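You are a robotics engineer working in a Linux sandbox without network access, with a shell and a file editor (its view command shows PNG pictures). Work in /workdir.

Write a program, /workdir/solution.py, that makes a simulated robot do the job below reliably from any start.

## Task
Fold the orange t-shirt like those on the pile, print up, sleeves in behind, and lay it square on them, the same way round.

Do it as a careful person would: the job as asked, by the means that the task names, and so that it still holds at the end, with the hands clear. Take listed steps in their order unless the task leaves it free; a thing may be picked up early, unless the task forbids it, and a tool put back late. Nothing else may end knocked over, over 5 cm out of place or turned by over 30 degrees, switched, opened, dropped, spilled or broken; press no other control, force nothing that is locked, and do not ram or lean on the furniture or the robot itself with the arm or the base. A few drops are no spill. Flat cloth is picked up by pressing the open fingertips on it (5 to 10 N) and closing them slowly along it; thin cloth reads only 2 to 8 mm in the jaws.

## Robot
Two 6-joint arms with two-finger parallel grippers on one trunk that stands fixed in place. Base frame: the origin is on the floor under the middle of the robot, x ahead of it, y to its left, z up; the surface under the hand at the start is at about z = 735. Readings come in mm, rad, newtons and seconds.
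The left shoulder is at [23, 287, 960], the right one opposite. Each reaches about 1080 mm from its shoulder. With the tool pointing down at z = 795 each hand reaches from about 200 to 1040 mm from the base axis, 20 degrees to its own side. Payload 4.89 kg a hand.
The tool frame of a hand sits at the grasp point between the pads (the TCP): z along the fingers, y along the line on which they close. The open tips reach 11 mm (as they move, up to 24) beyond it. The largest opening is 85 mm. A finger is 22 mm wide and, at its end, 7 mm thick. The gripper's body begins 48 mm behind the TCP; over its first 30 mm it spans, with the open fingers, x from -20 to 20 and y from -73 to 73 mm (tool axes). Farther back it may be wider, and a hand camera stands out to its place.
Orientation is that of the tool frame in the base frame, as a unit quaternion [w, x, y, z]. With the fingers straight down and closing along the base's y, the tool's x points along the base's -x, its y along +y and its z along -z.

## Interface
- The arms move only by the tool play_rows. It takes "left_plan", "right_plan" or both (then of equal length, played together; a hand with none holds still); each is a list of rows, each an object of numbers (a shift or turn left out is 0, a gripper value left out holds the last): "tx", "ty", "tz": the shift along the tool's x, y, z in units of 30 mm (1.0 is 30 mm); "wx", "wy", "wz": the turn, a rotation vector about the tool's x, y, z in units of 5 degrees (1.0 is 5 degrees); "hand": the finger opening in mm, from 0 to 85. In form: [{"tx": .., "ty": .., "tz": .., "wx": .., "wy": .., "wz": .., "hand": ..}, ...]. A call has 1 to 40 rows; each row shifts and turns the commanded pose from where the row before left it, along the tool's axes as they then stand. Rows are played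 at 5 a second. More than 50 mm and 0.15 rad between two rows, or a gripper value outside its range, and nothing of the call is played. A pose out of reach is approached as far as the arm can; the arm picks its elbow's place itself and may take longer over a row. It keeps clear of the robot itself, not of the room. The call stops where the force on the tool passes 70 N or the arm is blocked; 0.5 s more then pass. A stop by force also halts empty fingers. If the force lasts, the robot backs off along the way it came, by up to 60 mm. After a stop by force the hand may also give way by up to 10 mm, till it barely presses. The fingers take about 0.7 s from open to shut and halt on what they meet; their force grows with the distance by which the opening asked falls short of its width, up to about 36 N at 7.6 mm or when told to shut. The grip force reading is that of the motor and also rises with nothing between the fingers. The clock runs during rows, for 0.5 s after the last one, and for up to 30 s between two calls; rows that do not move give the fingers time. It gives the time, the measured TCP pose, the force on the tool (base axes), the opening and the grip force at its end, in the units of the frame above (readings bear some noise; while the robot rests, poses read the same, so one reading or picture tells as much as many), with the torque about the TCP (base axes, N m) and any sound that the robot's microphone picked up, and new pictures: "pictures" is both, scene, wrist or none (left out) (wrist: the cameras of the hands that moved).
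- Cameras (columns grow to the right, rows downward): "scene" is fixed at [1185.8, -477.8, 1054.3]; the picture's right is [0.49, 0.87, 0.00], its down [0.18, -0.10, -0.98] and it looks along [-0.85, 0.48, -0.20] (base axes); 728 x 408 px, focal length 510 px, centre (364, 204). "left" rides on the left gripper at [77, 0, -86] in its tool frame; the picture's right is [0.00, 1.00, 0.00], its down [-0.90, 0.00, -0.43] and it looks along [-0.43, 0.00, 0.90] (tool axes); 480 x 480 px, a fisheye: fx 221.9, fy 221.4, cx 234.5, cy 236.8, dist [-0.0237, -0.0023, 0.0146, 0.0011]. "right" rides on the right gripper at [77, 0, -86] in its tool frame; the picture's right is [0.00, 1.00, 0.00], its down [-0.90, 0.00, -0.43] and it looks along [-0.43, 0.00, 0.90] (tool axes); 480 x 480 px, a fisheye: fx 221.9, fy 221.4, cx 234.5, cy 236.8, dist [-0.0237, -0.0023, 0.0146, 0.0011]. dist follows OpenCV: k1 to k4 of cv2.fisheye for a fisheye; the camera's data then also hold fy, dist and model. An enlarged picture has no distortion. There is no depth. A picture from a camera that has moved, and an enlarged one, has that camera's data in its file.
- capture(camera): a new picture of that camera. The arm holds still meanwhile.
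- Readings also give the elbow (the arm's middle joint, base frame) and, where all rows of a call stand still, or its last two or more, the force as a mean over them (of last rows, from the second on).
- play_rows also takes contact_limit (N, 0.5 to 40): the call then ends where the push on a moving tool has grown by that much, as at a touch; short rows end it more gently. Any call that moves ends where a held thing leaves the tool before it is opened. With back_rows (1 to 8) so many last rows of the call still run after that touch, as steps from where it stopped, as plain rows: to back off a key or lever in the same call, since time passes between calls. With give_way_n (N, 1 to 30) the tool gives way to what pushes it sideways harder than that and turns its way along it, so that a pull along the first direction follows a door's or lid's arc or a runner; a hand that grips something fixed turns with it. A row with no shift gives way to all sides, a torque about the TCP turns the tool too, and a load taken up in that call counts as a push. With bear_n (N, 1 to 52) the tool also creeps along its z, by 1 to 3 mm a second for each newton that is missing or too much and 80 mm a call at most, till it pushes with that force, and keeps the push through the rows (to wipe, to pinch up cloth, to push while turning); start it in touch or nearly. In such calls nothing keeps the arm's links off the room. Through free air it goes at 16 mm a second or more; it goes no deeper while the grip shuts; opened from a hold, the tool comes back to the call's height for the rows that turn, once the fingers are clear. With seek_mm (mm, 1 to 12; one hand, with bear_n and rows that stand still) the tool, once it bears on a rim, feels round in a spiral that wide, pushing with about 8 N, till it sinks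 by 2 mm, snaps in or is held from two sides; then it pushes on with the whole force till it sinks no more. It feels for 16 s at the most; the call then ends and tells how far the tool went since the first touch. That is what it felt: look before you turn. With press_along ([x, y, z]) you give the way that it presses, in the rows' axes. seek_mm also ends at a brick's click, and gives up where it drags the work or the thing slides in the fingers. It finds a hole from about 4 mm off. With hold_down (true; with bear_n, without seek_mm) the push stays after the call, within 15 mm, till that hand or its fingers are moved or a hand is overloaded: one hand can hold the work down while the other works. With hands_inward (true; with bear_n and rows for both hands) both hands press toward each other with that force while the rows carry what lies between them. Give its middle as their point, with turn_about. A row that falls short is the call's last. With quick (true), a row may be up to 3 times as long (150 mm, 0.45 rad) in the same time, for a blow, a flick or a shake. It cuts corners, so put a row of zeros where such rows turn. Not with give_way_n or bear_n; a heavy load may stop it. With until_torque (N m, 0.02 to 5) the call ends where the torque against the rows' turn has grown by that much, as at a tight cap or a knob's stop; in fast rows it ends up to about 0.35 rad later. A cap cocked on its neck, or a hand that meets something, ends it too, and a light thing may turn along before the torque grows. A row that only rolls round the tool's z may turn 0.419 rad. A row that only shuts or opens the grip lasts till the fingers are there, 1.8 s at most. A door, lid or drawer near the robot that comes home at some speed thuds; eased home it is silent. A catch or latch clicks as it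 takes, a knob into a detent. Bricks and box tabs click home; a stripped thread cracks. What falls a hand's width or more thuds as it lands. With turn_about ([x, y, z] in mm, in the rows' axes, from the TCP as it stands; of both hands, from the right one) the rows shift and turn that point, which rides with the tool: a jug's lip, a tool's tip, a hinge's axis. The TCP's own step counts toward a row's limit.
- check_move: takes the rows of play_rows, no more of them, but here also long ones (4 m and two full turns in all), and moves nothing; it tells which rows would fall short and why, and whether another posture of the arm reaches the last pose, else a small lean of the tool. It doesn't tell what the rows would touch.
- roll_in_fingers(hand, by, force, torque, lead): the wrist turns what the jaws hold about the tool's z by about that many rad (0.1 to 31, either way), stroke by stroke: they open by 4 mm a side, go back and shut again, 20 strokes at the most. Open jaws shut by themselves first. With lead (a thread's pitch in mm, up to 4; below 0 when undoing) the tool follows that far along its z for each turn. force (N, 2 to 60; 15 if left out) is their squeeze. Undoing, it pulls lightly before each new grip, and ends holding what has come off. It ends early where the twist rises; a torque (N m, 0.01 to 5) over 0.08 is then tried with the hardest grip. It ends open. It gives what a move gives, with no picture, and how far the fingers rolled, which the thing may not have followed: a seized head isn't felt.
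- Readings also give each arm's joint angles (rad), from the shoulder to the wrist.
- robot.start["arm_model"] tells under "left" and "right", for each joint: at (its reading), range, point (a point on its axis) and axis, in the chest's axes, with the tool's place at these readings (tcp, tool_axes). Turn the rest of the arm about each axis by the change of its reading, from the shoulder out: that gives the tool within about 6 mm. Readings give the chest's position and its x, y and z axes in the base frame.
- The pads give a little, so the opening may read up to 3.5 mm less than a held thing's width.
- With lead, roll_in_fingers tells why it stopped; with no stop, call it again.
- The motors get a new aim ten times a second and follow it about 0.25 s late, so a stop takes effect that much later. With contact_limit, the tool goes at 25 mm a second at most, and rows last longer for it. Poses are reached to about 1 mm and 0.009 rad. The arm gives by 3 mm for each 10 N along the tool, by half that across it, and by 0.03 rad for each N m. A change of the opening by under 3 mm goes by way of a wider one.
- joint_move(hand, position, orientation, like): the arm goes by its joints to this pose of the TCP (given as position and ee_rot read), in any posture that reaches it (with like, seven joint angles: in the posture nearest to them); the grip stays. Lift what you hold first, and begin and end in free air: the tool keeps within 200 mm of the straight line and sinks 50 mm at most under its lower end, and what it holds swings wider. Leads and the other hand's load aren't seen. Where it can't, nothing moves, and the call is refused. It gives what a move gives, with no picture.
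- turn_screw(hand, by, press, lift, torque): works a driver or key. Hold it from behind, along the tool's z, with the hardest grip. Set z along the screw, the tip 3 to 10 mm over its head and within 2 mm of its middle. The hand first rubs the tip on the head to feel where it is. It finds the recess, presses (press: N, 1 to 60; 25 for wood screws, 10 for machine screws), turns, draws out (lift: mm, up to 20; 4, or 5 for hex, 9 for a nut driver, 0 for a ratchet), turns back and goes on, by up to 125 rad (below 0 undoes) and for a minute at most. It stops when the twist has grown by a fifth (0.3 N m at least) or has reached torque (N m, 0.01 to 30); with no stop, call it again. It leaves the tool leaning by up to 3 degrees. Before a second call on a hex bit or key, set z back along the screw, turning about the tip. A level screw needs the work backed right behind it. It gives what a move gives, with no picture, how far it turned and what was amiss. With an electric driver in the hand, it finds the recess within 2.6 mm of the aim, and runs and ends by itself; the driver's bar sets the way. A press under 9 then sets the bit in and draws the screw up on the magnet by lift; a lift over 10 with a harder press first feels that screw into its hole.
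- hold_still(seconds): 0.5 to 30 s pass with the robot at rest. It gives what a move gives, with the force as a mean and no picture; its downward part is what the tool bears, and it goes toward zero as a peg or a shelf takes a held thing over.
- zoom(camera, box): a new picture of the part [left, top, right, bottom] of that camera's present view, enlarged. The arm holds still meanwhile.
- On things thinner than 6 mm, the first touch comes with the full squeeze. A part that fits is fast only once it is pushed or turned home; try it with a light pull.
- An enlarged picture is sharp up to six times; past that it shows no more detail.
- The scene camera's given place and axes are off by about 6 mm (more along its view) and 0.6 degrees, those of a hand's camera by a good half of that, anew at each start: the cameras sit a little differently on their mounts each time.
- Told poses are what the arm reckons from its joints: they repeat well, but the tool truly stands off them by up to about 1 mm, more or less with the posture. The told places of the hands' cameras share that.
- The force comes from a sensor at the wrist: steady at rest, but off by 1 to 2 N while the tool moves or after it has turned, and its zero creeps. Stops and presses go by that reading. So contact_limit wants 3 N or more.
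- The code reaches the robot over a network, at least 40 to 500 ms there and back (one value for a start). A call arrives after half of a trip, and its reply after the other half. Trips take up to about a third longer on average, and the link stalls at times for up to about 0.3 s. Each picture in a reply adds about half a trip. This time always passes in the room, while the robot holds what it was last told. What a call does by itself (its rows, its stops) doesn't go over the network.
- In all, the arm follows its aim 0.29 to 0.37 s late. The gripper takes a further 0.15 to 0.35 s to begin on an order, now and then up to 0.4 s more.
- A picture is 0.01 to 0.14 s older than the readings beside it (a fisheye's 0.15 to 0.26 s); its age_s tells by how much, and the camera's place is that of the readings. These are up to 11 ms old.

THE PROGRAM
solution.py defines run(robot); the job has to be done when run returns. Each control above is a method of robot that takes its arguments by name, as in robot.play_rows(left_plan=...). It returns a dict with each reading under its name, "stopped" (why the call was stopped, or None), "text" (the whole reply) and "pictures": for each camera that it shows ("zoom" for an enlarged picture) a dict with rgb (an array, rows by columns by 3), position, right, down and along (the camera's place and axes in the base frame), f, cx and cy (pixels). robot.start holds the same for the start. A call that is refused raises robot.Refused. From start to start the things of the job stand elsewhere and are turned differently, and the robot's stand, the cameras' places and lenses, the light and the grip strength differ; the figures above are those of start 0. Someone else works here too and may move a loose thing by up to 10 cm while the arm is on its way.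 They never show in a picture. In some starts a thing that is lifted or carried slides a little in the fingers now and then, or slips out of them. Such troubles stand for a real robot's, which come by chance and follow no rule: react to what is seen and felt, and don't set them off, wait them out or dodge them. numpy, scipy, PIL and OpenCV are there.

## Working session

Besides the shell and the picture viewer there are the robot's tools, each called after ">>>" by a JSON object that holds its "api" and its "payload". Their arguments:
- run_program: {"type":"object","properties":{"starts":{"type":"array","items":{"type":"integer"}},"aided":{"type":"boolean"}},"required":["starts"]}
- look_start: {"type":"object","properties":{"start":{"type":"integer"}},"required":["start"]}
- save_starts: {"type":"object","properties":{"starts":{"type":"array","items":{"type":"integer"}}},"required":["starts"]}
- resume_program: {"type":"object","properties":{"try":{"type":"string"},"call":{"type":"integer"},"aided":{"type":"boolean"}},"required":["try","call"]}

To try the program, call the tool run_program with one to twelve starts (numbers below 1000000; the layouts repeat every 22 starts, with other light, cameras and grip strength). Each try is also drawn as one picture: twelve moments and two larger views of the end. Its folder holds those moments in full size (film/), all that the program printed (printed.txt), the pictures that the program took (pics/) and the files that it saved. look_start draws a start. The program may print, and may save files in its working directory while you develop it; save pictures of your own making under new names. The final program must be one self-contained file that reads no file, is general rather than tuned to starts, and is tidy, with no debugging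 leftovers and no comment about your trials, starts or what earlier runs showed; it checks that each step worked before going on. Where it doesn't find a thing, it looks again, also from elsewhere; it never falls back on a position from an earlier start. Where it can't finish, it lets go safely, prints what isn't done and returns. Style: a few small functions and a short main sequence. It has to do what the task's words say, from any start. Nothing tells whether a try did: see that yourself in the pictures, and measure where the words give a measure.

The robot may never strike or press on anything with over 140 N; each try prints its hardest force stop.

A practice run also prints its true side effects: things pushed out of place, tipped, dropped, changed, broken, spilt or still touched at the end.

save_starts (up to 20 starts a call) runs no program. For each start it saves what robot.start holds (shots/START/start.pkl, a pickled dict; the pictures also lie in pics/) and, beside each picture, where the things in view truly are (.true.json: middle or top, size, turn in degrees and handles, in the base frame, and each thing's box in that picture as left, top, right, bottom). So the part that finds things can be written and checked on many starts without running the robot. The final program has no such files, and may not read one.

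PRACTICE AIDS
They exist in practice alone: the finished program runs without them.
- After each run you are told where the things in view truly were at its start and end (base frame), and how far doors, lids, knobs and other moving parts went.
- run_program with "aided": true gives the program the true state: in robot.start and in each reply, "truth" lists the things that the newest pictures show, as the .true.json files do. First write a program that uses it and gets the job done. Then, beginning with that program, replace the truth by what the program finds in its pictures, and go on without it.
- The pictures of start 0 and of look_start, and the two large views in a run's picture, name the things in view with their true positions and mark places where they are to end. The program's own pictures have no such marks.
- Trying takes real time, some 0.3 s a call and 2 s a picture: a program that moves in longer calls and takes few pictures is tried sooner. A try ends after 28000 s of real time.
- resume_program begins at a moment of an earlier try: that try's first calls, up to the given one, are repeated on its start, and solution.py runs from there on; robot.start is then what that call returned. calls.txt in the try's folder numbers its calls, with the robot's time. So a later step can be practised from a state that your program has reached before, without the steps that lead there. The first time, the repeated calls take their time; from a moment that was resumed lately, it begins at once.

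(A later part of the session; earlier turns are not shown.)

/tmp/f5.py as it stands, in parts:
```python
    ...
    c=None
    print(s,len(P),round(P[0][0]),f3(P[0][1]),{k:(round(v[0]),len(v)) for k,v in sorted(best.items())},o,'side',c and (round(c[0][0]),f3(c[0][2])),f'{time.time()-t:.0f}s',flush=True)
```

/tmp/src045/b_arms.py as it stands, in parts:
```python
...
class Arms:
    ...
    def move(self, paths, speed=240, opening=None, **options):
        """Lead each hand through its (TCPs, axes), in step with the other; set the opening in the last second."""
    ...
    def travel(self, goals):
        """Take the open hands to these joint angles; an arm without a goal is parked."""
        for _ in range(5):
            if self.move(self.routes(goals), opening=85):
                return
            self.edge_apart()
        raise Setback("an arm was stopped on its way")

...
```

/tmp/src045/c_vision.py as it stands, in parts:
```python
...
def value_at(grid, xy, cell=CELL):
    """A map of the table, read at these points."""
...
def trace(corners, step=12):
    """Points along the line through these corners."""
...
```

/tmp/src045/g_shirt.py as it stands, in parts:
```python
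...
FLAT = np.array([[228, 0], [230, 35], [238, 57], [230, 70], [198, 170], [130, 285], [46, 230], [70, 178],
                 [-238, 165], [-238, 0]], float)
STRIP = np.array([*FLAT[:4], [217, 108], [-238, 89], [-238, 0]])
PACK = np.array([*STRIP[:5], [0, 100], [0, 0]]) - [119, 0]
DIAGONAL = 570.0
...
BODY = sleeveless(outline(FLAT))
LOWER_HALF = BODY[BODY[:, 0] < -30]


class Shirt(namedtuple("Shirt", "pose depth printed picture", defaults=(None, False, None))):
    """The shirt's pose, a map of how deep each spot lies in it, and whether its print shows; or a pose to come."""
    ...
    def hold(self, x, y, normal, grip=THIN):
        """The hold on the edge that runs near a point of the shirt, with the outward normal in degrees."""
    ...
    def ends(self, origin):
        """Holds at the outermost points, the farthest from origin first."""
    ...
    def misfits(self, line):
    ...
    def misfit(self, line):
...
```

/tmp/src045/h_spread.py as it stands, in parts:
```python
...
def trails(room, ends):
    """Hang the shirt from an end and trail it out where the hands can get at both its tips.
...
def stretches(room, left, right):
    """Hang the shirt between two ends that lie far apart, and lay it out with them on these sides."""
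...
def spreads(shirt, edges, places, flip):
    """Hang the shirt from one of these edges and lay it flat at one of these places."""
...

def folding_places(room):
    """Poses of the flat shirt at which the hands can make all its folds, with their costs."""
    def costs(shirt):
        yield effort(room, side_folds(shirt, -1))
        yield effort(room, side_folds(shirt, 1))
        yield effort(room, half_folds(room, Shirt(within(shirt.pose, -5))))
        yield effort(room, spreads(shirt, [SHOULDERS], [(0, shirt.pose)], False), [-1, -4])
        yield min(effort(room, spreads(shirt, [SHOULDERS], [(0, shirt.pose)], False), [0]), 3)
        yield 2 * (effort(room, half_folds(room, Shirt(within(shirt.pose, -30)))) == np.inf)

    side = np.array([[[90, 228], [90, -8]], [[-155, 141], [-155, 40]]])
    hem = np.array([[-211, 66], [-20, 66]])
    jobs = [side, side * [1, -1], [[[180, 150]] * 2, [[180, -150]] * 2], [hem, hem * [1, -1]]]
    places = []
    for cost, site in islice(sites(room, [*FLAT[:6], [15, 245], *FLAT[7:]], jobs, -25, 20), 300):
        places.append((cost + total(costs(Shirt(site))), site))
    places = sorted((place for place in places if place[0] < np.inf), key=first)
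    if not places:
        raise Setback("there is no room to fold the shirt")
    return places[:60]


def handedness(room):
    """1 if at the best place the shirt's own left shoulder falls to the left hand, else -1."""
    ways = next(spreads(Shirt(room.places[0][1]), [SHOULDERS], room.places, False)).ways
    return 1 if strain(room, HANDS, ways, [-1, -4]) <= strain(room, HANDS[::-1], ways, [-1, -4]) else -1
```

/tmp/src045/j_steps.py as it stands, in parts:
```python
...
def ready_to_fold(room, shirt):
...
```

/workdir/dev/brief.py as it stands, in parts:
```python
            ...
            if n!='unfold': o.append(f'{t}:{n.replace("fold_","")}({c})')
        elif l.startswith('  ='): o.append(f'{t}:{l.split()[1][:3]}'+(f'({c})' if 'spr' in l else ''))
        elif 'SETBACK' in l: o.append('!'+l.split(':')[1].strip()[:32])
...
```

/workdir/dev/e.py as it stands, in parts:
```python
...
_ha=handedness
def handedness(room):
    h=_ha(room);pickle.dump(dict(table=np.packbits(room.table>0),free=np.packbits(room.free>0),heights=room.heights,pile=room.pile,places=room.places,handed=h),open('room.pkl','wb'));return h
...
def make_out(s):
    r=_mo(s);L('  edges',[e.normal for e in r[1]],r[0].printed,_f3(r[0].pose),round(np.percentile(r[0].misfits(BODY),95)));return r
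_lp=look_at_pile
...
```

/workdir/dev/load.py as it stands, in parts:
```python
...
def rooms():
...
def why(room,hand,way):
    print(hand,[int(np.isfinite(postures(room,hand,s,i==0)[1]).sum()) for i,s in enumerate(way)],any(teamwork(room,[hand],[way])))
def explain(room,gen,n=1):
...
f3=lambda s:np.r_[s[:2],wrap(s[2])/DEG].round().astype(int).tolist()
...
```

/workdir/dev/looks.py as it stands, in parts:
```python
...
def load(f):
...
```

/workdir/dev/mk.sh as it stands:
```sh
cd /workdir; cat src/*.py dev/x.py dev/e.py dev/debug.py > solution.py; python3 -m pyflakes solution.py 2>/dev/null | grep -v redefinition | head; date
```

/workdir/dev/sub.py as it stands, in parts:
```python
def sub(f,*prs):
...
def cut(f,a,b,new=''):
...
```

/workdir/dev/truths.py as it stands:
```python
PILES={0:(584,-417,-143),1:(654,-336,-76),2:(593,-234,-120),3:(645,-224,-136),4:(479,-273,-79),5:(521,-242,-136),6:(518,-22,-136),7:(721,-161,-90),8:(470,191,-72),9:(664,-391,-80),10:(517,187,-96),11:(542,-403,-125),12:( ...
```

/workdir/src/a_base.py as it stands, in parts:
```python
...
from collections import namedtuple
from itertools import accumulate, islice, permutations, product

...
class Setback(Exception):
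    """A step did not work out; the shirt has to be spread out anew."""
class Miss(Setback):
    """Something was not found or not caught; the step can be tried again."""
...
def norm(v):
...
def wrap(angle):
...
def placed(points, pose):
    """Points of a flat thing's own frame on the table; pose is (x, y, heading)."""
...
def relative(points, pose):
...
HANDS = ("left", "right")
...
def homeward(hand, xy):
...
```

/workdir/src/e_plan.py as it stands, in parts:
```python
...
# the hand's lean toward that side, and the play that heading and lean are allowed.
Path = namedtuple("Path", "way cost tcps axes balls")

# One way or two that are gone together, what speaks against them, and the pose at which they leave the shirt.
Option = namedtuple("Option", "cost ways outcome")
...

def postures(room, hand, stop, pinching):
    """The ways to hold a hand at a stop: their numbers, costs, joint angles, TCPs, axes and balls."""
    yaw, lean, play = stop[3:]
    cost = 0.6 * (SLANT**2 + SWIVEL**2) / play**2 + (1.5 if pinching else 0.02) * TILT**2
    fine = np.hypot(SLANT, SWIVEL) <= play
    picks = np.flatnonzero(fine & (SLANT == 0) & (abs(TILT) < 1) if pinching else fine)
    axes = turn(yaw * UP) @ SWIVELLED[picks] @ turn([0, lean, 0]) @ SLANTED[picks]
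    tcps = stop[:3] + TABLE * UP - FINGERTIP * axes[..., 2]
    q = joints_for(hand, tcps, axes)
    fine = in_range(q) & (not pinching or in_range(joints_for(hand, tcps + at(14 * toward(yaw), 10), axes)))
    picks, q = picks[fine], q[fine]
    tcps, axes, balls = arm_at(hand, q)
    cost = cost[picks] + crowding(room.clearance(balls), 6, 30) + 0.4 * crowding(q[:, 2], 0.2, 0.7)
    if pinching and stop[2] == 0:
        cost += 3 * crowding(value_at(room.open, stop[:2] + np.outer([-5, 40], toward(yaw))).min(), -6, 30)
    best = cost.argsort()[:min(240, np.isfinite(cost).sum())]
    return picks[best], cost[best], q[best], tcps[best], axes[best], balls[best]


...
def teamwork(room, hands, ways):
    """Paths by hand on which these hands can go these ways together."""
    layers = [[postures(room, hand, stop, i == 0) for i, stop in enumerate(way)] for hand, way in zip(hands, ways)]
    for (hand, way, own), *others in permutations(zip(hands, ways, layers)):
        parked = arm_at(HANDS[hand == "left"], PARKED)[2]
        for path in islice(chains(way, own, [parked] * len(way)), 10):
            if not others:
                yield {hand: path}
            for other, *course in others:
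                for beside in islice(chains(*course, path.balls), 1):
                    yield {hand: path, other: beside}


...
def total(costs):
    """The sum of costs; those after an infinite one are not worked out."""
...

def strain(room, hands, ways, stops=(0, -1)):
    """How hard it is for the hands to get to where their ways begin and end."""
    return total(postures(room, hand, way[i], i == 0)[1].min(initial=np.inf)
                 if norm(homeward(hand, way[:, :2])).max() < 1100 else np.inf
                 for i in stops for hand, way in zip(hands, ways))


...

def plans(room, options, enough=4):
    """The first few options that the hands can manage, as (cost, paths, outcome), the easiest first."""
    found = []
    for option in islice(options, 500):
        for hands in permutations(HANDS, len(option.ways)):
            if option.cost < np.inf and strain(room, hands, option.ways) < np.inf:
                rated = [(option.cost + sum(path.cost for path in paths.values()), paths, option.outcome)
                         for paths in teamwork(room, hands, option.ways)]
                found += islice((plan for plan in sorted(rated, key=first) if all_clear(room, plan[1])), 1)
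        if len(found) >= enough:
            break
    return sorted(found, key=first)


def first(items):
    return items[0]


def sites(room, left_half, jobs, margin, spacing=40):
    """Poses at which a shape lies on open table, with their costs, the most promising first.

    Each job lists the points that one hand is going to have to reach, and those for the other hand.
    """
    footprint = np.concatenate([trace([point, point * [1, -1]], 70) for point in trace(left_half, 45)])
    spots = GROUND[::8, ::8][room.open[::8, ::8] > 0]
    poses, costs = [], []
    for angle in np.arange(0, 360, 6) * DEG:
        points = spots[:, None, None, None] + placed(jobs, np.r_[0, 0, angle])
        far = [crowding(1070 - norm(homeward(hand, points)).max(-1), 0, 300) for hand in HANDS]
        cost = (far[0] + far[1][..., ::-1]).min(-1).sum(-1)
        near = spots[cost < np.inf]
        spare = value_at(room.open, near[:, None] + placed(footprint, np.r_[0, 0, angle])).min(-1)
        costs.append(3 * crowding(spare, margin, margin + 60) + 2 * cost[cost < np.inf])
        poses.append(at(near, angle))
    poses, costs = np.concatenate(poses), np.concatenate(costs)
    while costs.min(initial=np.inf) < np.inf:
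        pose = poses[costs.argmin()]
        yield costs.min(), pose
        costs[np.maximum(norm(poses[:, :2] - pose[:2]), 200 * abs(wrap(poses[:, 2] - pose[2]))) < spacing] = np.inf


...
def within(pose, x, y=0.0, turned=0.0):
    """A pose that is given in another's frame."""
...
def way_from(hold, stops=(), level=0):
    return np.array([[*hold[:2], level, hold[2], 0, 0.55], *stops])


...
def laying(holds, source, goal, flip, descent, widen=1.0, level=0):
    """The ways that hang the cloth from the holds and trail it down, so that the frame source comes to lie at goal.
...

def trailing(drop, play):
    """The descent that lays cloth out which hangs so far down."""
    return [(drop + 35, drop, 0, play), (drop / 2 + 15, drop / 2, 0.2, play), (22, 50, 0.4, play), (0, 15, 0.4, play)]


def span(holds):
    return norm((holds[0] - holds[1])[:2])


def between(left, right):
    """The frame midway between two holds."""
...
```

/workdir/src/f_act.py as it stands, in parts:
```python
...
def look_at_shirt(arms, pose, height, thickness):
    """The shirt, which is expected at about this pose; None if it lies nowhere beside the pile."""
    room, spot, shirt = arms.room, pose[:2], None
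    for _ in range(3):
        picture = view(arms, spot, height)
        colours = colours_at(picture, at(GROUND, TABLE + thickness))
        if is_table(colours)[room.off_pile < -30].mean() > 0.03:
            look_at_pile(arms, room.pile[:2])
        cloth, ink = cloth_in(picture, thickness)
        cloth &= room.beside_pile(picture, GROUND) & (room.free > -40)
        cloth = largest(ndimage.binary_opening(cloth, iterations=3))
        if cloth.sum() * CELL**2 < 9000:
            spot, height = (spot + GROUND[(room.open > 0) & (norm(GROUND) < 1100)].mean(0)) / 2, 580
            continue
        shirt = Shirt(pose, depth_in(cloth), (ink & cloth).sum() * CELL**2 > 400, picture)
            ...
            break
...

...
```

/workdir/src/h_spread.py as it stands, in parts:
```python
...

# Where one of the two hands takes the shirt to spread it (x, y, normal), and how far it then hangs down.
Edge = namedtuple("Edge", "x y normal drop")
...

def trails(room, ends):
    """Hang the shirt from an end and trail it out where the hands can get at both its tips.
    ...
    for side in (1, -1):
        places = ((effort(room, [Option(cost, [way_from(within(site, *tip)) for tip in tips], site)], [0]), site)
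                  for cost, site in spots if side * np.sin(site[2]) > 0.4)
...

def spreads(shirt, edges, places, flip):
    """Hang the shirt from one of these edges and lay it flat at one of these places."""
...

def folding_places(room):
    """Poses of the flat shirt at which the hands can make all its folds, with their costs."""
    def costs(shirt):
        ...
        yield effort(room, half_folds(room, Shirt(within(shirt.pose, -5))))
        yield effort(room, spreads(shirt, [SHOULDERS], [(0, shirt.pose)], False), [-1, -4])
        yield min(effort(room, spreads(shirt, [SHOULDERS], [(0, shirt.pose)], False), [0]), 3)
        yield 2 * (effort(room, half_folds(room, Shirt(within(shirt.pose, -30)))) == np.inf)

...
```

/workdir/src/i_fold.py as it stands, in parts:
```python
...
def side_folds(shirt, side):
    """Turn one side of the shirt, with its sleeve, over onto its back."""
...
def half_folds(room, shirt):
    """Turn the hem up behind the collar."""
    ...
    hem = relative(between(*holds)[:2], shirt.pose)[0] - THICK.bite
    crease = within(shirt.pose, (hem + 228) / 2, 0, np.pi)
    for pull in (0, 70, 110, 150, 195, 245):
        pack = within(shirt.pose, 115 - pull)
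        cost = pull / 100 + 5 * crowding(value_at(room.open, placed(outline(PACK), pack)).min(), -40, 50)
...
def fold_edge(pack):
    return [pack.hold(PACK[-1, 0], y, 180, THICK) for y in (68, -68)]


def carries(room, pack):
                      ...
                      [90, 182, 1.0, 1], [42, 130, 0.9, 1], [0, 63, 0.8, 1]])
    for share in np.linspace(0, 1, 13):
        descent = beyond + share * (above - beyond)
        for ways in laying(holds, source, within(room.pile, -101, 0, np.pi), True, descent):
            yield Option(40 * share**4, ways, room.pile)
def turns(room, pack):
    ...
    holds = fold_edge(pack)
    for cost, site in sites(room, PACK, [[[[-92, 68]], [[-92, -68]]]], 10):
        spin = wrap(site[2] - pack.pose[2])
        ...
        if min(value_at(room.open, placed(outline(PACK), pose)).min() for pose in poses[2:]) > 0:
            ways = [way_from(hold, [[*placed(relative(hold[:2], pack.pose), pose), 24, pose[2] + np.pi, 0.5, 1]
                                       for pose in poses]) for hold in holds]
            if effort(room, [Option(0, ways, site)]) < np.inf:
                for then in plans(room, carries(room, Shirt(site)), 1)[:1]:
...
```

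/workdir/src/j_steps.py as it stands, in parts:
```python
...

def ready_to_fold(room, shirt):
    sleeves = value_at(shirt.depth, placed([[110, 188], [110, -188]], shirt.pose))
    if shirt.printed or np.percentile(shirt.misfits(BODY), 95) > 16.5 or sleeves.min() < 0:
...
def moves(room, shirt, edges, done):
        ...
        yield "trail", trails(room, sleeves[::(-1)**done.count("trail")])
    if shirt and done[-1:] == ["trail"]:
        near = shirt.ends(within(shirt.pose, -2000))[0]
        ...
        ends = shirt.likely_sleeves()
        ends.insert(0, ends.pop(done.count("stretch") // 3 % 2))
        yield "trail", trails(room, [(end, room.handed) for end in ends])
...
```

View /workdir/v/a.png

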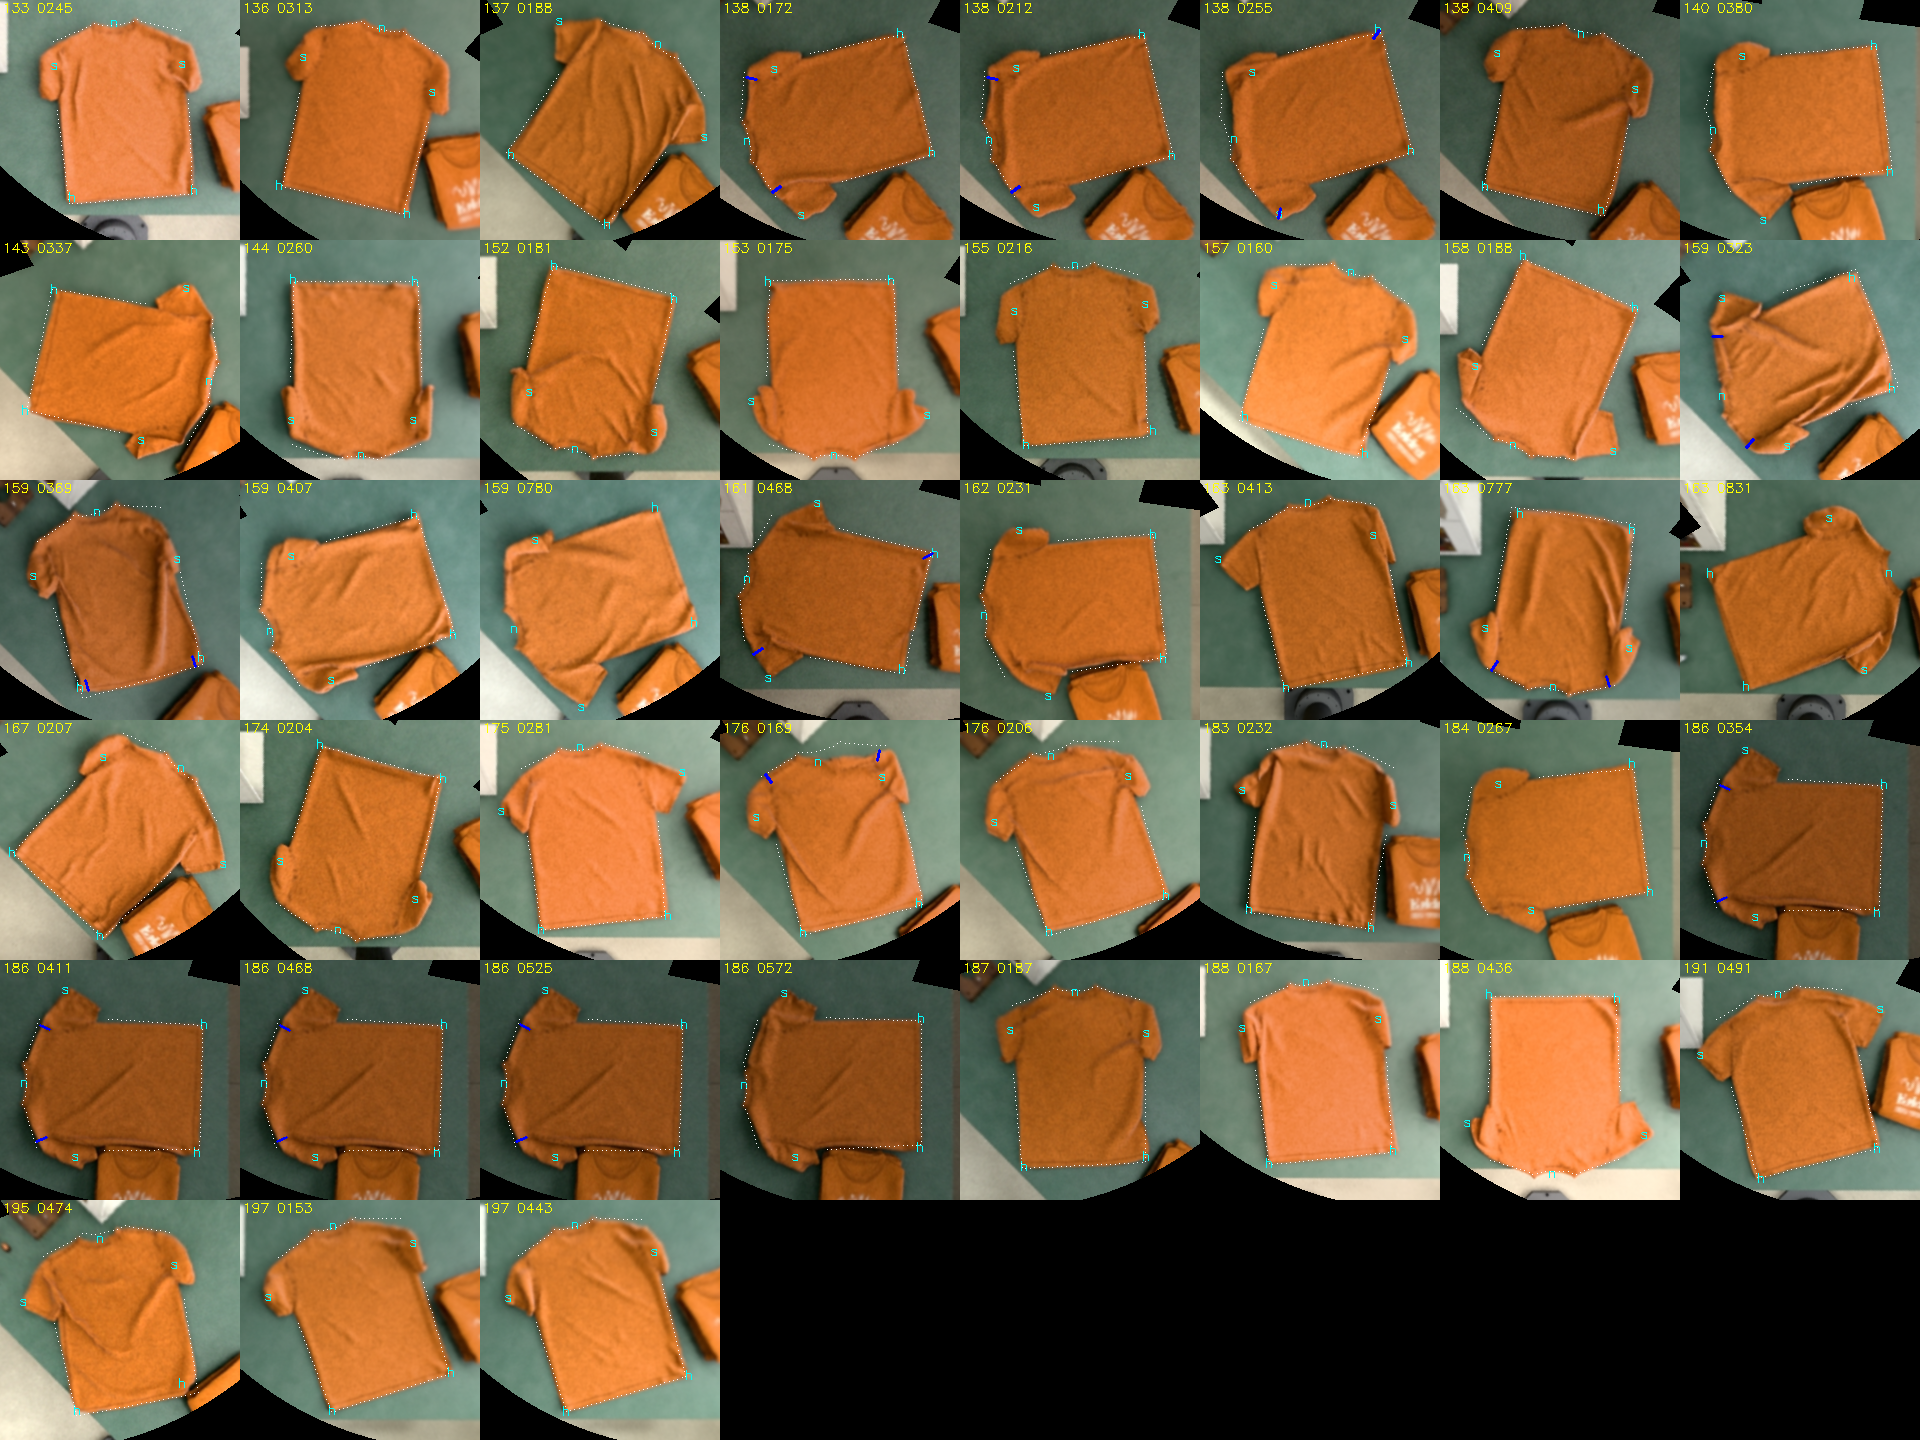

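```bash
cd /workdir && python3 - <<'E'
exec(open('dev/sub.py').read())
cut('src/e_plan.py','def strain(','def plans(','''def strain(room, hands, ways):
    """How hard it is for the hands to get to where their ways begin, go farthest and end."""
    reaches = [norm(homeward(hand, way[:, :2])) for hand, way in zip(hands, ways)]
    if np.max(reaches) > 1110:
        return np.inf
    return total(postures(room, hand, way[i], i == 0)[1].min(initial=np.inf)
                 for hand, way, reach in zip(hands, ways, reaches) for i in {0, reach.argmax(), len(way) - 1})


def effort(room, options):
    """A quick guess at the cost of the first option that the hands can manage."""
    costs = (option.cost + min(strain(room, hands, option.ways) for hands in permutations(HANDS)) for option in options)
    return next(filter(np.isfinite, costs), np.inf)


''')
cut('src/e_plan.py','def trailing(','def span(','''def trailing(drop, play, drag=35):
    """The descent that lays cloth out which hangs so far down, and draws its far end so far over the table."""
    return [(drop + drag, drop, 0, 1.75), (drop / 2 + min(drag, 15), drop / 2, 0.2, play),
            (22, 50, 0.4, play), (0, 15, 0.4, play)]


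def dragging(holds, source, poses, lean):
    """The ways that slide the cloth over the table, so that the frame source passes through these poses."""
    return [way_from(hold, [[*placed(relative(hold[:2], source), pose), 22, hold[2] + pose[2] - source[2], lean, 1]
                            for pose in poses]) for hold in holds]


''')
cut('src/h_spread.py','# Where one of the two','def trails(','''# An edge by which two hands spread the shirt: where one of them may take it (x, y, normal),
# and the descents for it with their costs.
Edge = namedtuple("Edge", "name spots descents")
SHOULDERS = Edge("shoulders", [(201, 158, 25)], [(0, trailing(430, 1.3))])
HEM = Edge("hem", [(-238, -y, 180) for y in (146, 130, 114, 98, 82)],
           [((45 - drag) / 20, trailing(455, 1.3, drag)) for drag in (45, 15, -15, -50, -90)])


''')
sub('src/h_spread.py',"site)], [0]), site)","site)]), site)")
cut('src/h_spread.py','def spreads(','def folding_places(','''def spreads(room, shirt, edge, places, flip):
    """Hang the shirt from an edge and lay it flat at one of these places."""
    def cramped(spot):
        return value_at(room.open, placed([40, 0], shirt.hold(*spot))) < 4

    spots = [min(np.multiply(edge.spots, [1, side, side]), key=cramped) for side in (1, -1)]
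    holds = [shirt.hold(*spot) for spot in spots]
    for cost, site, descent in sorted(((cost + more, site, descent) for cost, site in places
                                       for more, descent in edge.descents), key=first):
        flat = [Shirt(site).hold(*spot) for spot in spots]
        widen = np.clip((span(flat) + 8) / span(holds), 1, 1.09)
        for ways in laying(holds, between(*holds), between(*flat), flip, descent, widen):
            yield Option(cost, ways, site)


def tugs(shirt):
    """Draw the shoulders out where the shirt lies too short."""
    holds, flat = ([s.hold(200, side * 160, side * 45) for side in (1, -1)] for s in (shirt, Shirt(shirt.pose)))
    source, goal = between(*holds), within(between(*flat), 12)
    goal[2] = source[2] + wrap(goal[2] - source[2])
    if span([source, goal]) > 24:
        yield Option(0, dragging(holds, source, np.linspace(source, goal, 3), 0), shirt.pose)


''')
cut('src/h_spread.py','        yield effort(room, spreads(shirt, [SHOULDERS]','        yield 2 * (eff','''        yield min(effort(room, spreads(room, shirt, HEM, [(0, shirt.pose)], False)), 10)
        yield min(strain(room, hands, landing(room, shirt.pose), False) for hands in permutations(HANDS))
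''')
cut('src/h_spread.py','def handedness(',None,'''def landing(room, site):
    """The last stops on the ways that spread the shirt by its shoulders."""
    return [way[-4:] for way in next(spreads(room, Shirt(site), SHOULDERS, [(0, site)], False)).ways]


def handedness(room):
    """1 if at the best place the shirt's own left shoulder falls to the left hand, else -1."""
    ways = landing(room, room.places[0][1])
    return 1 if strain(room, HANDS, ways, False) <= strain(room, HANDS[::-1], ways, False) else -1


''')
sub('src/e_plan.py',"def strain(room, hands, ways):","def strain(room, hands, ways, pinching=True):","way[i], i == 0)[1]","way[i], pinching and i == 0)[1]")
sub('src/i_fold.py',"(hem + 228)","(hem + 214)","within(shirt.pose, 115 - pull)","within(shirt.pose, 112 - pull)","(68, -68)]\n","(75, -75)]\n","[[[[-92, 68]], [[-92, -68]]]]","[[[[-95, 75]], [[-95, -75]]]]",
"within(room.pile, -101, 0, np.pi), True, descent)","within(room.pile, -101 - 9 * share**2, 0, np.pi), True, descent, 1.03)","np.linspace(0, 1, 13)","np.linspace(0, 1, 21)")
cut('src/i_fold.py','            ways = [way_from(hold, [[*placed','            if effort','            ways = dragging(holds, pack.pose, poses, 0.5)\n')
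sub('src/g_shirt.py',"PACK = np.array([*STRIP[:5], [0, 100], [0, 0]]) - [119, 0]","PACK = np.array([*STRIP[:5], [-6, 100], [-6, 0]]) - [116, 0]",
"LOWER_HALF = BODY[BODY[:, 0] < -30]","LOWER_HALF = BODY[BODY[:, 0] < -30]\nYOKE = BODY[BODY[:, 0] > 208]")
cut('src/j_steps.py','def ready_to_fold(','    if shirt and done[-1:] == ["trail"]:','''def ready_to_fold(room, shirt, leeway):
    sleeves = value_at(shirt.depth, placed([[110, 207 - 3 * leeway], [110, 3 * leeway - 207]], shirt.pose))
    if (shirt.printed or sleeves.min() < 0 or shirt.misfit(YOKE) > 5.5 + leeway / 4
            or np.percentile(shirt.misfits(BODY), 95) > 10.5 + leeway):
        return False
    folds = side_folds(shirt, 1), side_folds(shirt, -1), half_folds(room, Shirt(within(shirt.pose, -5)))
    return all(plans(room, options, 1) for options in folds)


def spreads_in_a_row(done):
    return len(list(takewhile(lambda name: name in ("shoulders", "hem", "tug"), done[::-1])))


def moves(room, shirt, edges, done):
    """What would bring the shirt nearer to lying flat, the most direct first, as (name, options)."""
    if edges and spreads_in_a_row(done) < 6:
        if done[-1:] == ["hem"] and HEM in edges and not shirt.printed:
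            yield "tug", tugs(shirt)
        for edge in edges:
            yield edge.name, spreads(room, shirt, edge, room.places, shirt.printed)
        if HEM not in edges and not shirt.printed:
            yield "shoulders", spreads(room, shirt, SHOULDERS, room.places, True)
    if edges:
        sleeves = [(sleeve, side * room.handed) for sleeve, side in shirt.sleeves()]
        for sleeve, side in sleeves if HEM in edges and done[-2:] != ["stretch"] * 2 else ():
            yield "stretch", stretches(room, *[sleeve, shirt.ends(sleeve)[0]][::side])
        yield "trail", trails(room, sleeves[::(-1)**done.count("trail")])
''')
sub('src/j_steps.py',"ready_to_fold(room, shirt):\n        return shirt.pose","ready_to_fold(room, shirt, np.clip(2 * spreads_in_a_row(done) - 2, 0, 5)):\n        return shirt.pose",'ends.pop(done.count("stretch") // 3 % 2)','ends.pop(done.count("stretch") % 3 == 2)')
sub('src/a_base.py',"permutations, product","permutations, product, takewhile")
sub('src/b_arms.py','for _ in range(5):\n            if self.move(self.routes','for _ in range(3):\n            if self.move(self.routes','raise Setback("an arm was stopped','raise Miss("an arm was stopped')
sub('dev/e.py',"e.normal","e.name")
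sub('dev/brief.py',"'spr' in l","l.split()[1] in('hem','shoulders')")
s=open('/tmp/f5.py').read().replace("spreads(sh,[e],P,flip),4);o.append(f'{c[0][0]:.0f}' if c else '-')","spreads(r,sh,e,P,flip));o.append(f'{c[0][0]:.0f}>{f3(c[0][2])[2]}'+(f'd{span(c[0][1][\"left\"].way[[-4,-1]])-455:.0f}' if e is HEM else '') if c else '-')").replace("    best={}","    best={};t1=time.time()-t").replace("'side',c and (round(c[0][0]),f3(c[0][2]))","round(t1)")
open('/tmp/f5.py','w').write(s)
E
timeout 570 sh dev/par.sh /tmp/f5.py || cat /tmp/o1 /tmp/o2
```

```text
0 60 17 [790, -130, -102] {-90: (17, 2), 0: (18, 50), 45: (18, 8)} ['-', '-', '22>-102d45', '28>-108d45'] 15 18s
1 60 3 [730, 10, 6] {-180: (5, 4), -90: (5, 2), 0: (3, 31), 90: (4, 17), 180: (6, 6)} ['4>6', '7>78', '5>6d45', '7>78d45'] 32 48s
2 19 25 [890, 30, 0] {-45: (34, 1), 0: (25, 17), 90: (31, 1)} ['31>0', '-', '35>0d-50', '-'] 9 13s
3 26 21 [850, 30, -18] {-45: (22, 3), 0: (21, 23)} ['-', '-', '31>-18d-50', '-'] 7 15s
4 60 1 [530, 70, 156] {-45: (3, 1), 0: (2, 23), 135: (1, 19), 180: (2, 17)} ['3>156', '3>-12', '2>156d45', '3>-12d45'] 34 42s
5 60 10 [790, -30, 108] {-135: (15, 5), -90: (16, 5), -45: (17, 3), 0: (15, 27), 45: (17, 2), 90: (10, 9), 135: (11, 9)} ['23>0', '20>108', '17>108d45', '22>120d45'] 24 27s
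6 53 9 [790, 150, 102] {-90: (11, 4), -45: (21, 2), 0: (16, 24), 90: (9, 23)} ['11>108', '18>-12', '14>102d45', '26>-18d-15'] 14 30s
7 35 16 [850, 130, -6] {0: (16, 32), 90: (24, 3)} ['20>-6', '34>84', '22>-6d-15', '32>84d-50'] 6 13s
8 15 15 [730, 330, 102] {90: (15, 15)} ['17>102', '-', '23>102d-15', '37>102d-90'] 3 5s
9 60 6 [750, -30, 12] {-180: (9, 3), -90: (6, 10), -45: (8, 4), 0: (6, 27), 45: (8, 2), 90: (7, 9), 180: (8, 5)} ['-', '-', '8>12d45', '9>-72d45'] 31 35s
10 6 18 [810, 230, 84] {90: (18, 6)} ['-', '-', '-', '-'] 1 3s
11 60 14 [790, -150, -102] {-90: (14, 9), 0: (15, 43), 45: (17, 8)} ['-', '-', '17>-102d45', '23>-108d45'] 16 18s
12 60 12 [830, 50, 0] {-180: (17, 2), -45: (16, 6), 0: (12, 46), 45: (20, 2), 90: (18, 4)} ['15>0', '21>-180', '17>0d15', '19>-180d45'] 15 18s
13 60 6 [750, 30, 108] {-135: (13, 1), -45: (11, 4), 0: (11, 17), 45: (13, 1), 90: (6, 32), 135: (8, 5)} ['-', '13>108', '13>114d45', '14>108d45'] 27 38s
14 60 12 [750, 50, 126] {-45: (13, 25), 0: (16, 28), 90: (25, 4), 135: (12, 3)} ['21>-24', '16>-24', '-', '-'] 17 30s
15 60 12 [730, 90, 174] {-180: (15, 2), -90: (24, 1), 0: (15, 18), 45: (22, 14), 90: (16, 19), 180: (12, 6)} ['16>174', '19>18', '15>174d45', '23>18d-50'] 17 21s
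16 60 14 [810, 50, -24] {-90: (18, 1), -45: (14, 22), 0: (15, 36), 135: (17, 1)} ['18>-24', '-', '21>-24d-15', '19>132d45'] 20 28s
17 60 10 [770, -10, 114] {-135: (11, 6), -90: (13, 6), -45: (16, 6), 0: (13, 20), 45: (15, 2), 90: (10, 7), 135: (10, 13)} ['21>0', '17>114', '16>114d45', '20>120d45'] 24 27s
18 42 22 [810, 70, -36] {-45: (22, 12), 0: (23, 30)} ['-', '-', '30>-36d-15', '-'] 9 26s
19 34 24 [870, -70, 12] {0: (24, 30), 45: (29, 4)} ['28>12', '-', '33>12d-50', '-'] 8 18s
20 60 0 [530, 50, 156] {-180: (1, 5), 0: (1, 7), 135: (0, 14), 180: (0, 34)} ['2>156', '6>156', '1>156d45', '5>156d45'] 35 48s
21 56 15 [850, 30, 12] {-180: (16, 10), -90: (27, 2), -45: (20, 3), 0: (15, 26), 45: (21, 7), 90: (20, 3), 180: (19, 5)} ['-', '-', '22>12d-50', '18>-180d45'] 15 22s
```

```bash
cd /workdir && cat > /tmp/c3.py <<'E'
exec(open('/workdir/dev/load.py').read());R=rooms()
for s,e in ((9,SHOULDERS),(13,SHOULDERS),(10,SHOULDERS),(10,HEM),(14,HEM)):
    r=R[s];P=r.places=pickle.load(open(f'/tmp/P{s}.pkl','rb'));print(s,f3(P[0][1]))
    explain(r,spreads(r,Shirt(P[0][1]),e,P,False))
for s in (0,5,11,14,15,17,13,6):
    r=R[s];P=r.places=pickle.load(open(f'/tmp/P{s}.pkl','rb'));print(s,handedness(r));t=time.time()
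    for c,p in P[:3]+[next(x for x in P if abs(wrap(x[1][2]))<.5)]:
        sh=Shirt(p);print('   ',round(c,1),f3(p),[(round(effort(r,f()),1),[round(x[0],1) for x in plans(r,f(),1)[:1]]) for f in(lambda:side_folds(sh,1),lambda:side_folds(sh,-1),lambda:half_folds(r,sh))],round(value_at(r.open,placed(BODY,p)).min()))
    print(time.time()-t)
E
OMP_NUM_THREADS=1 python3 /tmp/c3.py
```

```text
9 [750, -30, 12]
    way [892. 150.] -> [870. 149.] open 40.0
      left [0, 240, 240, 240, 240, 240, 240, 112, 58] False
      right [0, 240, 240, 240, 240, 240, 240, 123, 59] False
    way [ 953. -137.] -> [ 932. -145.] open 190.0
      left [0, 223, 240, 240, 240, 240, 240, 47, 22] False
      right [23, 240, 240, 240, 240, 240, 240, 240, 177] True
   = 5.566907492280755 []
13 [750, 30, 108]
    way [556. 153.] -> [559. 130.] open -3.0
      left [78, 240, 240, 240, 240, 240, 240, 240, 240] True
      right [45, 240, 240, 240, 240, 240, 240, 240, 240] True
    way [835. 243.] -> [845. 224.] open 140.0
      left [45, 240, 240, 240, 0, 0, 240, 240, 240] False
      right [4, 240, 240, 240, 240, 240, 240, 116, 73] True
   = 6.244818793859263 []
10 [810, 230, 84]
    way [683. 421.] -> [676. 399.] open 139.0
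      left [60, 240, 240, 240, 240, 240, 240, 240, 240] True
      right [0, 240, 240, 240, 240, 240, 240, 89, 28] False
    way [974. 390.] -> [976. 368.] open 298.0
      left [31, 240, 240, 240, 240, 240, 240, 240, 215] True
      right [0, 0, 0, 229, 240, 240, 65, 0, 0] False
   = 18.30741155535869 []
10 [810, 230, 84]
    way [933.   5.] -> [939.  26.] open 41.0
      left [24, 240, 240, 240, 240, 240, 240, 197, 129] True
      right [21, 190, 113, 0, 0, 0, 0, 236, 161] False
    way [643.  35.] -> [641.  58.] open 16.0
      left [24, 240, 240, 240, 240, 240, 240, 240, 240] True
      right [30, 240, 240, 231, 0, 0, 240, 240, 240] False
   = 18.30741155535869 []
14 [750, 50, 126]
    way [992. -35.] -> [982. -15.] open 184.0
      left [0, 240, 240, 240, 240, 240, 240, 99, 37] False
      right [17, 240, 240, 240, 239, 240, 240, 151, 91] True
    way [ 756. -207.] -> [ 740. -191.] open 55.0
      left [7, 240, 240, 240, 240, 240, 240, 214, 95] True
      right [39, 240, 240, 240, 240, 240, 240, 240, 240] True
   = 11.825261358408568 []
0 -1
    16.9 [790, -130, -102] [(np.float64(2.2), [np.float64(4.1)]), (np.float64(4.4), [np.float64(4.8)]), (np.float64(2.2), [np.float64(5.8)])] -28
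    18.0 [850, -90, 24] [(np.float64(1.2), [np.float64(2.4)]), (np.float64(3.3), [np.float64(10.3)]), (np.float64(0.9), [np.float64(2.9)])] 18
    18.1 [870, -90, 18] [(np.float64(1.2), [np.float64(2.6)]), (np.float64(2.6), [np.float64(8.0)]), (np.float64(1.3), [np.float64(3.3)])] 17
    18.0 [850, -90, 24] [(np.float64(1.2), [np.float64(2.4)]), (np.float64(3.3), [np.float64(10.3)]), (np.float64(0.9), [np.float64(2.9)])] 18
2.371687412261963
5 1
    10.1 [790, -30, 108] [(np.float64(0.9), [np.float64(1.4)]), (np.float64(1.5), [np.float64(3.1)]), (np.float64(1.3), [np.float64(5.8)])] 1
    10.7 [770, -10, 114] [(np.float64(1.1), [np.float64(1.6)]), (np.float64(1.1), [np.float64(2.5)]), (np.float64(2.6), [np.float64(6.7)])] -9
    12.0 [790, -10, 114] [(np.float64(0.2), [np.float64(0.7)]), (np.float64(1.6), [np.float64(3.2)]), (np.float64(2.0), [np.float64(6.4)])] 4
    15.1 [850, -10, -12] [(np.float64(1.1), [np.float64(2.8)]), (np.float64(0.9), [np.float64(2.4)]), (np.float64(0.8), [np.float64(3.0)])] 5
1.8685426712036133
11 -1
    13.8 [790, -150, -102] [(np.float64(2.3), [np.float64(4.1)]), (np.float64(2.7), [np.float64(3.2)]), (np.float64(1.9), [np.float64(4.4)])] -12
    15.2 [790, -130, -102] [(np.float64(2.2), [np.float64(4.1)]), (np.float64(4.3), [np.float64(4.8)]), (np.float64(1.1), [np.float64(4.7)])] -18
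    15.4 [770, -150, -102] [(np.float64(1.5), [np.float64(3.1)]), (np.float64(4.5), [np.float64(5.0)]), (np.float64(2.6), [np.float64(5.1)])] -24
    15.4 [850, -90, 12] [(np.float64(2.7), [np.float64(4.2)]), (np.float64(0.7), [np.float64(2.3)]), (np.float64(0.7), [np.float64(2.7)])] -4
2.091362953186035
14 1
    11.8 [750, 50, 126] [(np.float64(0.3), [np.float64(1.0)]), (np.float64(2.2), [np.float64(4.1)]), (np.float64(2.2), [np.float64(6.4)])] -28
    12.5 [730, 70, 132] [(np.float64(0.2), [np.float64(0.7)]), (np.float64(2.2), [np.float64(4.1)]), (np.float64(4.0), [np.float64(8.3)])] -30
    12.9 [810, 50, -24] [(np.float64(1.1), [np.float64(4.1)]), (np.float64(0.2), [np.float64(1.0)]), (np.float64(0.6), [np.float64(2.0)])] -17
    12.9 [810, 50, -24] [(np.float64(1.1), [np.float64(4.1)]), (np.float64(0.2), [np.float64(1.0)]), (np.float64(0.6), [np.float64(2.0)])] -17
2.133678436279297
15 -1
    12.4 [730, 90, 174] [(np.float64(1.4), [np.float64(2.8)]), (np.float64(0.8), [np.float64(2.9)]), (np.float64(3.5), [np.float64(4.2)])] -16
    13.6 [730, 110, 174] [(np.float64(0.6), [np.float64(2.0)]), (np.float64(1.1), [np.float64(3.1)]), (np.float64(3.8), [np.float64(4.6)])] -16
    14.6 [730, 130, 174] [(np.float64(0.4), [np.float64(2.0)]), (np.float64(2.0), [np.float64(3.2)]), (np.float64(3.8), [np.float64(4.8)])] -18
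    15.0 [790, 110, 18] [(np.float64(0.3), [np.float64(0.6)]), (np.float64(1.0), [np.float64(2.6)]), (np.float64(1.1), [np.float64(2.6)])] -17
1.9028773307800293
17 1
    9.6 [770, -10, 114] [(np.float64(1.3), [np.float64(1.8)]), (np.float64(1.1), [np.float64(2.5)]), (np.float64(1.9), [np.float64(6.0)])] 6
    10.0 [790, -30, 108] [(np.float64(1.1), [np.float64(1.5)]), (np.float64(1.5), [np.float64(3.1)]), (np.float64(1.0), [np.float64(5.5)])] 3
    11.0 [790, 10, -114] [(np.float64(1.6), [np.float64(3.2)]), (np.float64(1.7), [np.float64(2.1)]), (np.float64(1.8), [np.float64(6.1)])] 7
    13.3 [850, 10, 0] [(np.float64(1.0), [np.float64(2.0)]), (np.float64(0.7), [np.float64(2.7)]), (np.float64(0.8), [np.float64(2.9)])] 9
1.8527214527130127
13 1
    6.2 [750, 30, 108] [(np.float64(0.2), [np.float64(0.4)]), (np.float64(0.9), [np.float64(2.3)]), (np.float64(0.7), [np.float64(4.9)])] 7
    7.6 [750, 30, 102] [(np.float64(0.7), [np.float64(0.9)]), (np.float64(0.6), [np.float64(1.2)]), (np.float64(0.6), [np.float64(3.6)])] 1
    7.7 [770, 30, 108] [(np.float64(0.2), [np.float64(0.5)]), (np.float64(1.2), [np.float64(2.8)]), (np.float64(0.4), [np.float64(4.6)])] 21
    11.1 [830, 50, -6] [(np.float64(0.4), [np.float64(1.5)]), (np.float64(0.7), [np.float64(2.2)]), (np.float64(1.1), [np.float64(2.7)])] 13
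2.322497606277466
6 -1
    9.4 [790, 150, 102] [(np.float64(0.3), [np.float64(0.7)]), (np.float64(2.3), [np.float64(4.1)]), (np.float64(0.3), [np.float64(2.8)])] -12
    9.9 [770, 150, 102] [(np.float64(1.1), [np.float64(1.4)]), (np.float64(1.5), [np.float64(3.1)]), (np.float64(0.2), [np.float64(3.0)])] -26
    9.9 [770, 150, 108] [(np.float64(0.3), [np.float64(0.8)]), (np.float64(2.3), [np.float64(4.0)]), (np.float64(0.2), [np.float64(2.1)])] -16
    16.1 [850, 190, -12] [(np.float64(1.4), [np.float64(4.4)]), (np.float64(2.0), [np.float64(9.8)]), (np.float64(1.1), [np.float64(3.6)])] 10
2.0350191593170166
```

```bash
cd /workdir && python3 - <<'E'
exec(open('dev/sub.py').read())
sub('src/e_plan.py',"def postures(room, hand, stop, pinching):","def postures(room, hand, stop):","    yaw, lean, play = stop[3:]\n","    yaw, lean, play = stop[3:]\n    pinching = play == PINCH_PLAY\n",
"def strain(room, hands, ways, pinching=True):","def strain(room, hands, ways):","hold[2], 0, 0.55], *stops","hold[2], 0, PINCH_PLAY], *stops",
"[[postures(room, hand, stop, i == 0) for i, stop in enumerate(way)]","[[postures(room, hand, stop) for stop in way]",
'Path = namedtuple("Path", "way cost tcps axes balls")\n','Path = namedtuple("Path", "way cost tcps axes balls")\nPINCH_PLAY = 0.55\n',
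"strain(room, hands, option.ways) < np.inf:","all(map(reaches, repeat(room), hands, option.ways)):")
cut('src/e_plan.py','def strain(','def plans(','''def reaches(room, hand, way):
    """Whether a hand gets to where its way begins, goes farthest and ends."""
    far = norm(homeward(hand, way[:, :2]))
    return far.max() < 1110 and all(len(postures(room, hand, way[i])[0]) for i in (0, far.argmax(), -1))


''')
sub('src/e_plan.py',"all(map(reaches, repeat(room), hands, option.ways)):","all(reaches(room, *pair) for pair in zip(hands, option.ways)):",
"def first(items):",'''def effort(room, options):
    """The cost of the first option that the hands can manage."""
    return min(map(first, plans(room, options, 1)), default=np.inf)


def first(items):''',"for point in trace(left_half, 45)])","for point in trace(left_half, 25)])","[1, -1]], 70)","[1, -1]], 90)")
cut('src/h_spread.py','def folding_places(',None,'''def folding_places(room):
    """Poses of the flat shirt at which the hands can lay it down and make all its folds, with their costs."""
    def costs(shirt):
        yield effort(room, side_folds(shirt, -1))
        yield effort(room, side_folds(shirt, 1))
        yield effort(room, half_folds(room, Shirt(within(shirt.pose, -5))))
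        yield effort(room, [landing(room, shirt.pose)])
        yield 2 * (effort(room, half_folds(room, Shirt(within(shirt.pose, -30)))) == np.inf)
        yield 0.6 * min(effort(room, spreads(room, shirt, HEM, [(0, shirt.pose)], False)), 15)

    side = np.array([[[90, 228], [90, -8]], [[-155, 141], [-155, 40]]])
    hem = np.array([[-211, 66], [-20, 66]])
    jobs = [side, side * [1, -1], [[[180, 150]] * 2, [[180, -150]] * 2], [hem, hem * [1, -1]]]
    candidates = islice(sites(room, [*FLAT[:5], [135, 265], [25, 240], *FLAT[7:]], jobs, -22, 20), 400)
    places = ((1.3 * cost + total(costs(Shirt(site))), site) for cost, site in candidates)
    places = sorted(islice((place for place in places if place[0] < np.inf), 70), key=first)
    if not places:
        raise Setback("there is no room to fold the shirt")
    return places


def landing(room, site):
    """The end of the ways that spread the shirt by its shoulders."""
    option = next(spreads(room, Shirt(site), SHOULDERS, [(0, site)], False))
    return option._replace(ways=[way[-4:] for way in option.ways])


def handedness(room):
    """1 if at the best place the shirt's own left shoulder falls to the left hand, else -1."""
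    option = landing(room, room.places[0][1])
    _, paths, _ = plans(room, [option])[0]
    return 1 if paths["left"].way is option.ways[0] else -1


''')
sub('dev/load.py',"postures(room,hand,s,i==0)","postures(room,hand,s)")
s=open('/tmp/f5.py').read().replace("print(s,len(P),","print(s,len(P),'h',handedness(r),'open',round(value_at(r.open,placed(BODY,P[0][1])).min()),'c',")
open('/tmp/f5.py','w').write(s)
E
timeout 575 sh dev/par.sh /tmp/f5.py || cat /tmp/o1 /tmp/o2
```

```text
0 70 h 1 open 4 c 25 [870, -90, 12] {0: (25, 58), 45: (29, 12)} ['30>12', '-', '34>12d-50', '-'] 73 79s
1 70 h 1 open 19 c 6 [730, -10, 6] {-90: (15, 7), 0: (6, 38), 45: (14, 1), 90: (10, 24)} ['7>6', '13>78', '8>6d45', '12>78d45'] 74 96s
2 16 h 1 open -10 c 33 [890, 10, -6] {-45: (43, 1), 0: (33, 15)} ['-', '-', '44>-6d-90', '-'] 20 23s
3 16 h 1 open -15 c 28 [850, 30, -18] {-45: (29, 4), 0: (28, 12)} ['-', '-', '38>-18d-50', '-'] 19 25s
4 70 h -1 open 7 c 3 [550, 70, 156] {-180: (10, 6), -90: (15, 2), -45: (6, 6), 0: (5, 22), 135: (3, 4), 180: (4, 30)} ['4>156', '10>162', '4>156d45', '6>-12d45'] 92 106s
5 70 h 1 open 1 c 20 [790, -30, 108] {-135: (31, 3), -90: (31, 6), -45: (22, 14), 0: (21, 7), 45: (22, 14), 90: (20, 18), 135: (23, 8)} ['30>18', '26>18', '27>108d45', '37>120d45'] 79 84s
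6 60 h -1 open -16 c 17 [770, 150, 108] {-90: (19, 5), -45: (29, 4), 0: (25, 32), 90: (17, 19)} ['19>108', '27>-18', '21>108d45', '33>-18d15'] 90 102s
11 70 h -1 open -12 c 22 [790, -150, -102] {-135: (30, 1), -90: (22, 6), -45: (31, 1), 0: (23, 46), 45: (25, 16)} ['-', '-', '26>-102d45', '32>-108d45'] 78 80s
12 70 h 1 open 38 c 17 [830, 50, 0] {0: (17, 62), 45: (25, 4), 90: (27, 4)} ['20>0', '34>72', '22>0d15', '-'] 70 83s
13 70 h 1 open -18 c 14 [730, 10, 102] {-45: (20, 8), 0: (17, 5), 45: (17, 14), 90: (14, 39), 135: (24, 4)} ['-', '-', '19>102d45', '24>102d45'] 78 81s
14 44 h 1 open -17 c 20 [810, 50, -24] {-45: (20, 22), 0: (23, 19), 90: (32, 3)} ['-', '-', '27>-24d-15', '-'] 46 68s
15 55 h -1 open -14 c 18 [730, 90, -180] {-180: (18, 4), 0: (19, 17), 45: (23, 14), 90: (25, 13), 180: (19, 7)} ['21>-180', '22>12', '20>-180d45', '26>12d-50'] 74 78s
16 70 h 1 open -13 c 18 [790, 30, -24] {-90: (29, 2), -45: (18, 25), 0: (22, 43)} ['20>-24', '-', '25>-24d-15', '-'] 77 103s
```

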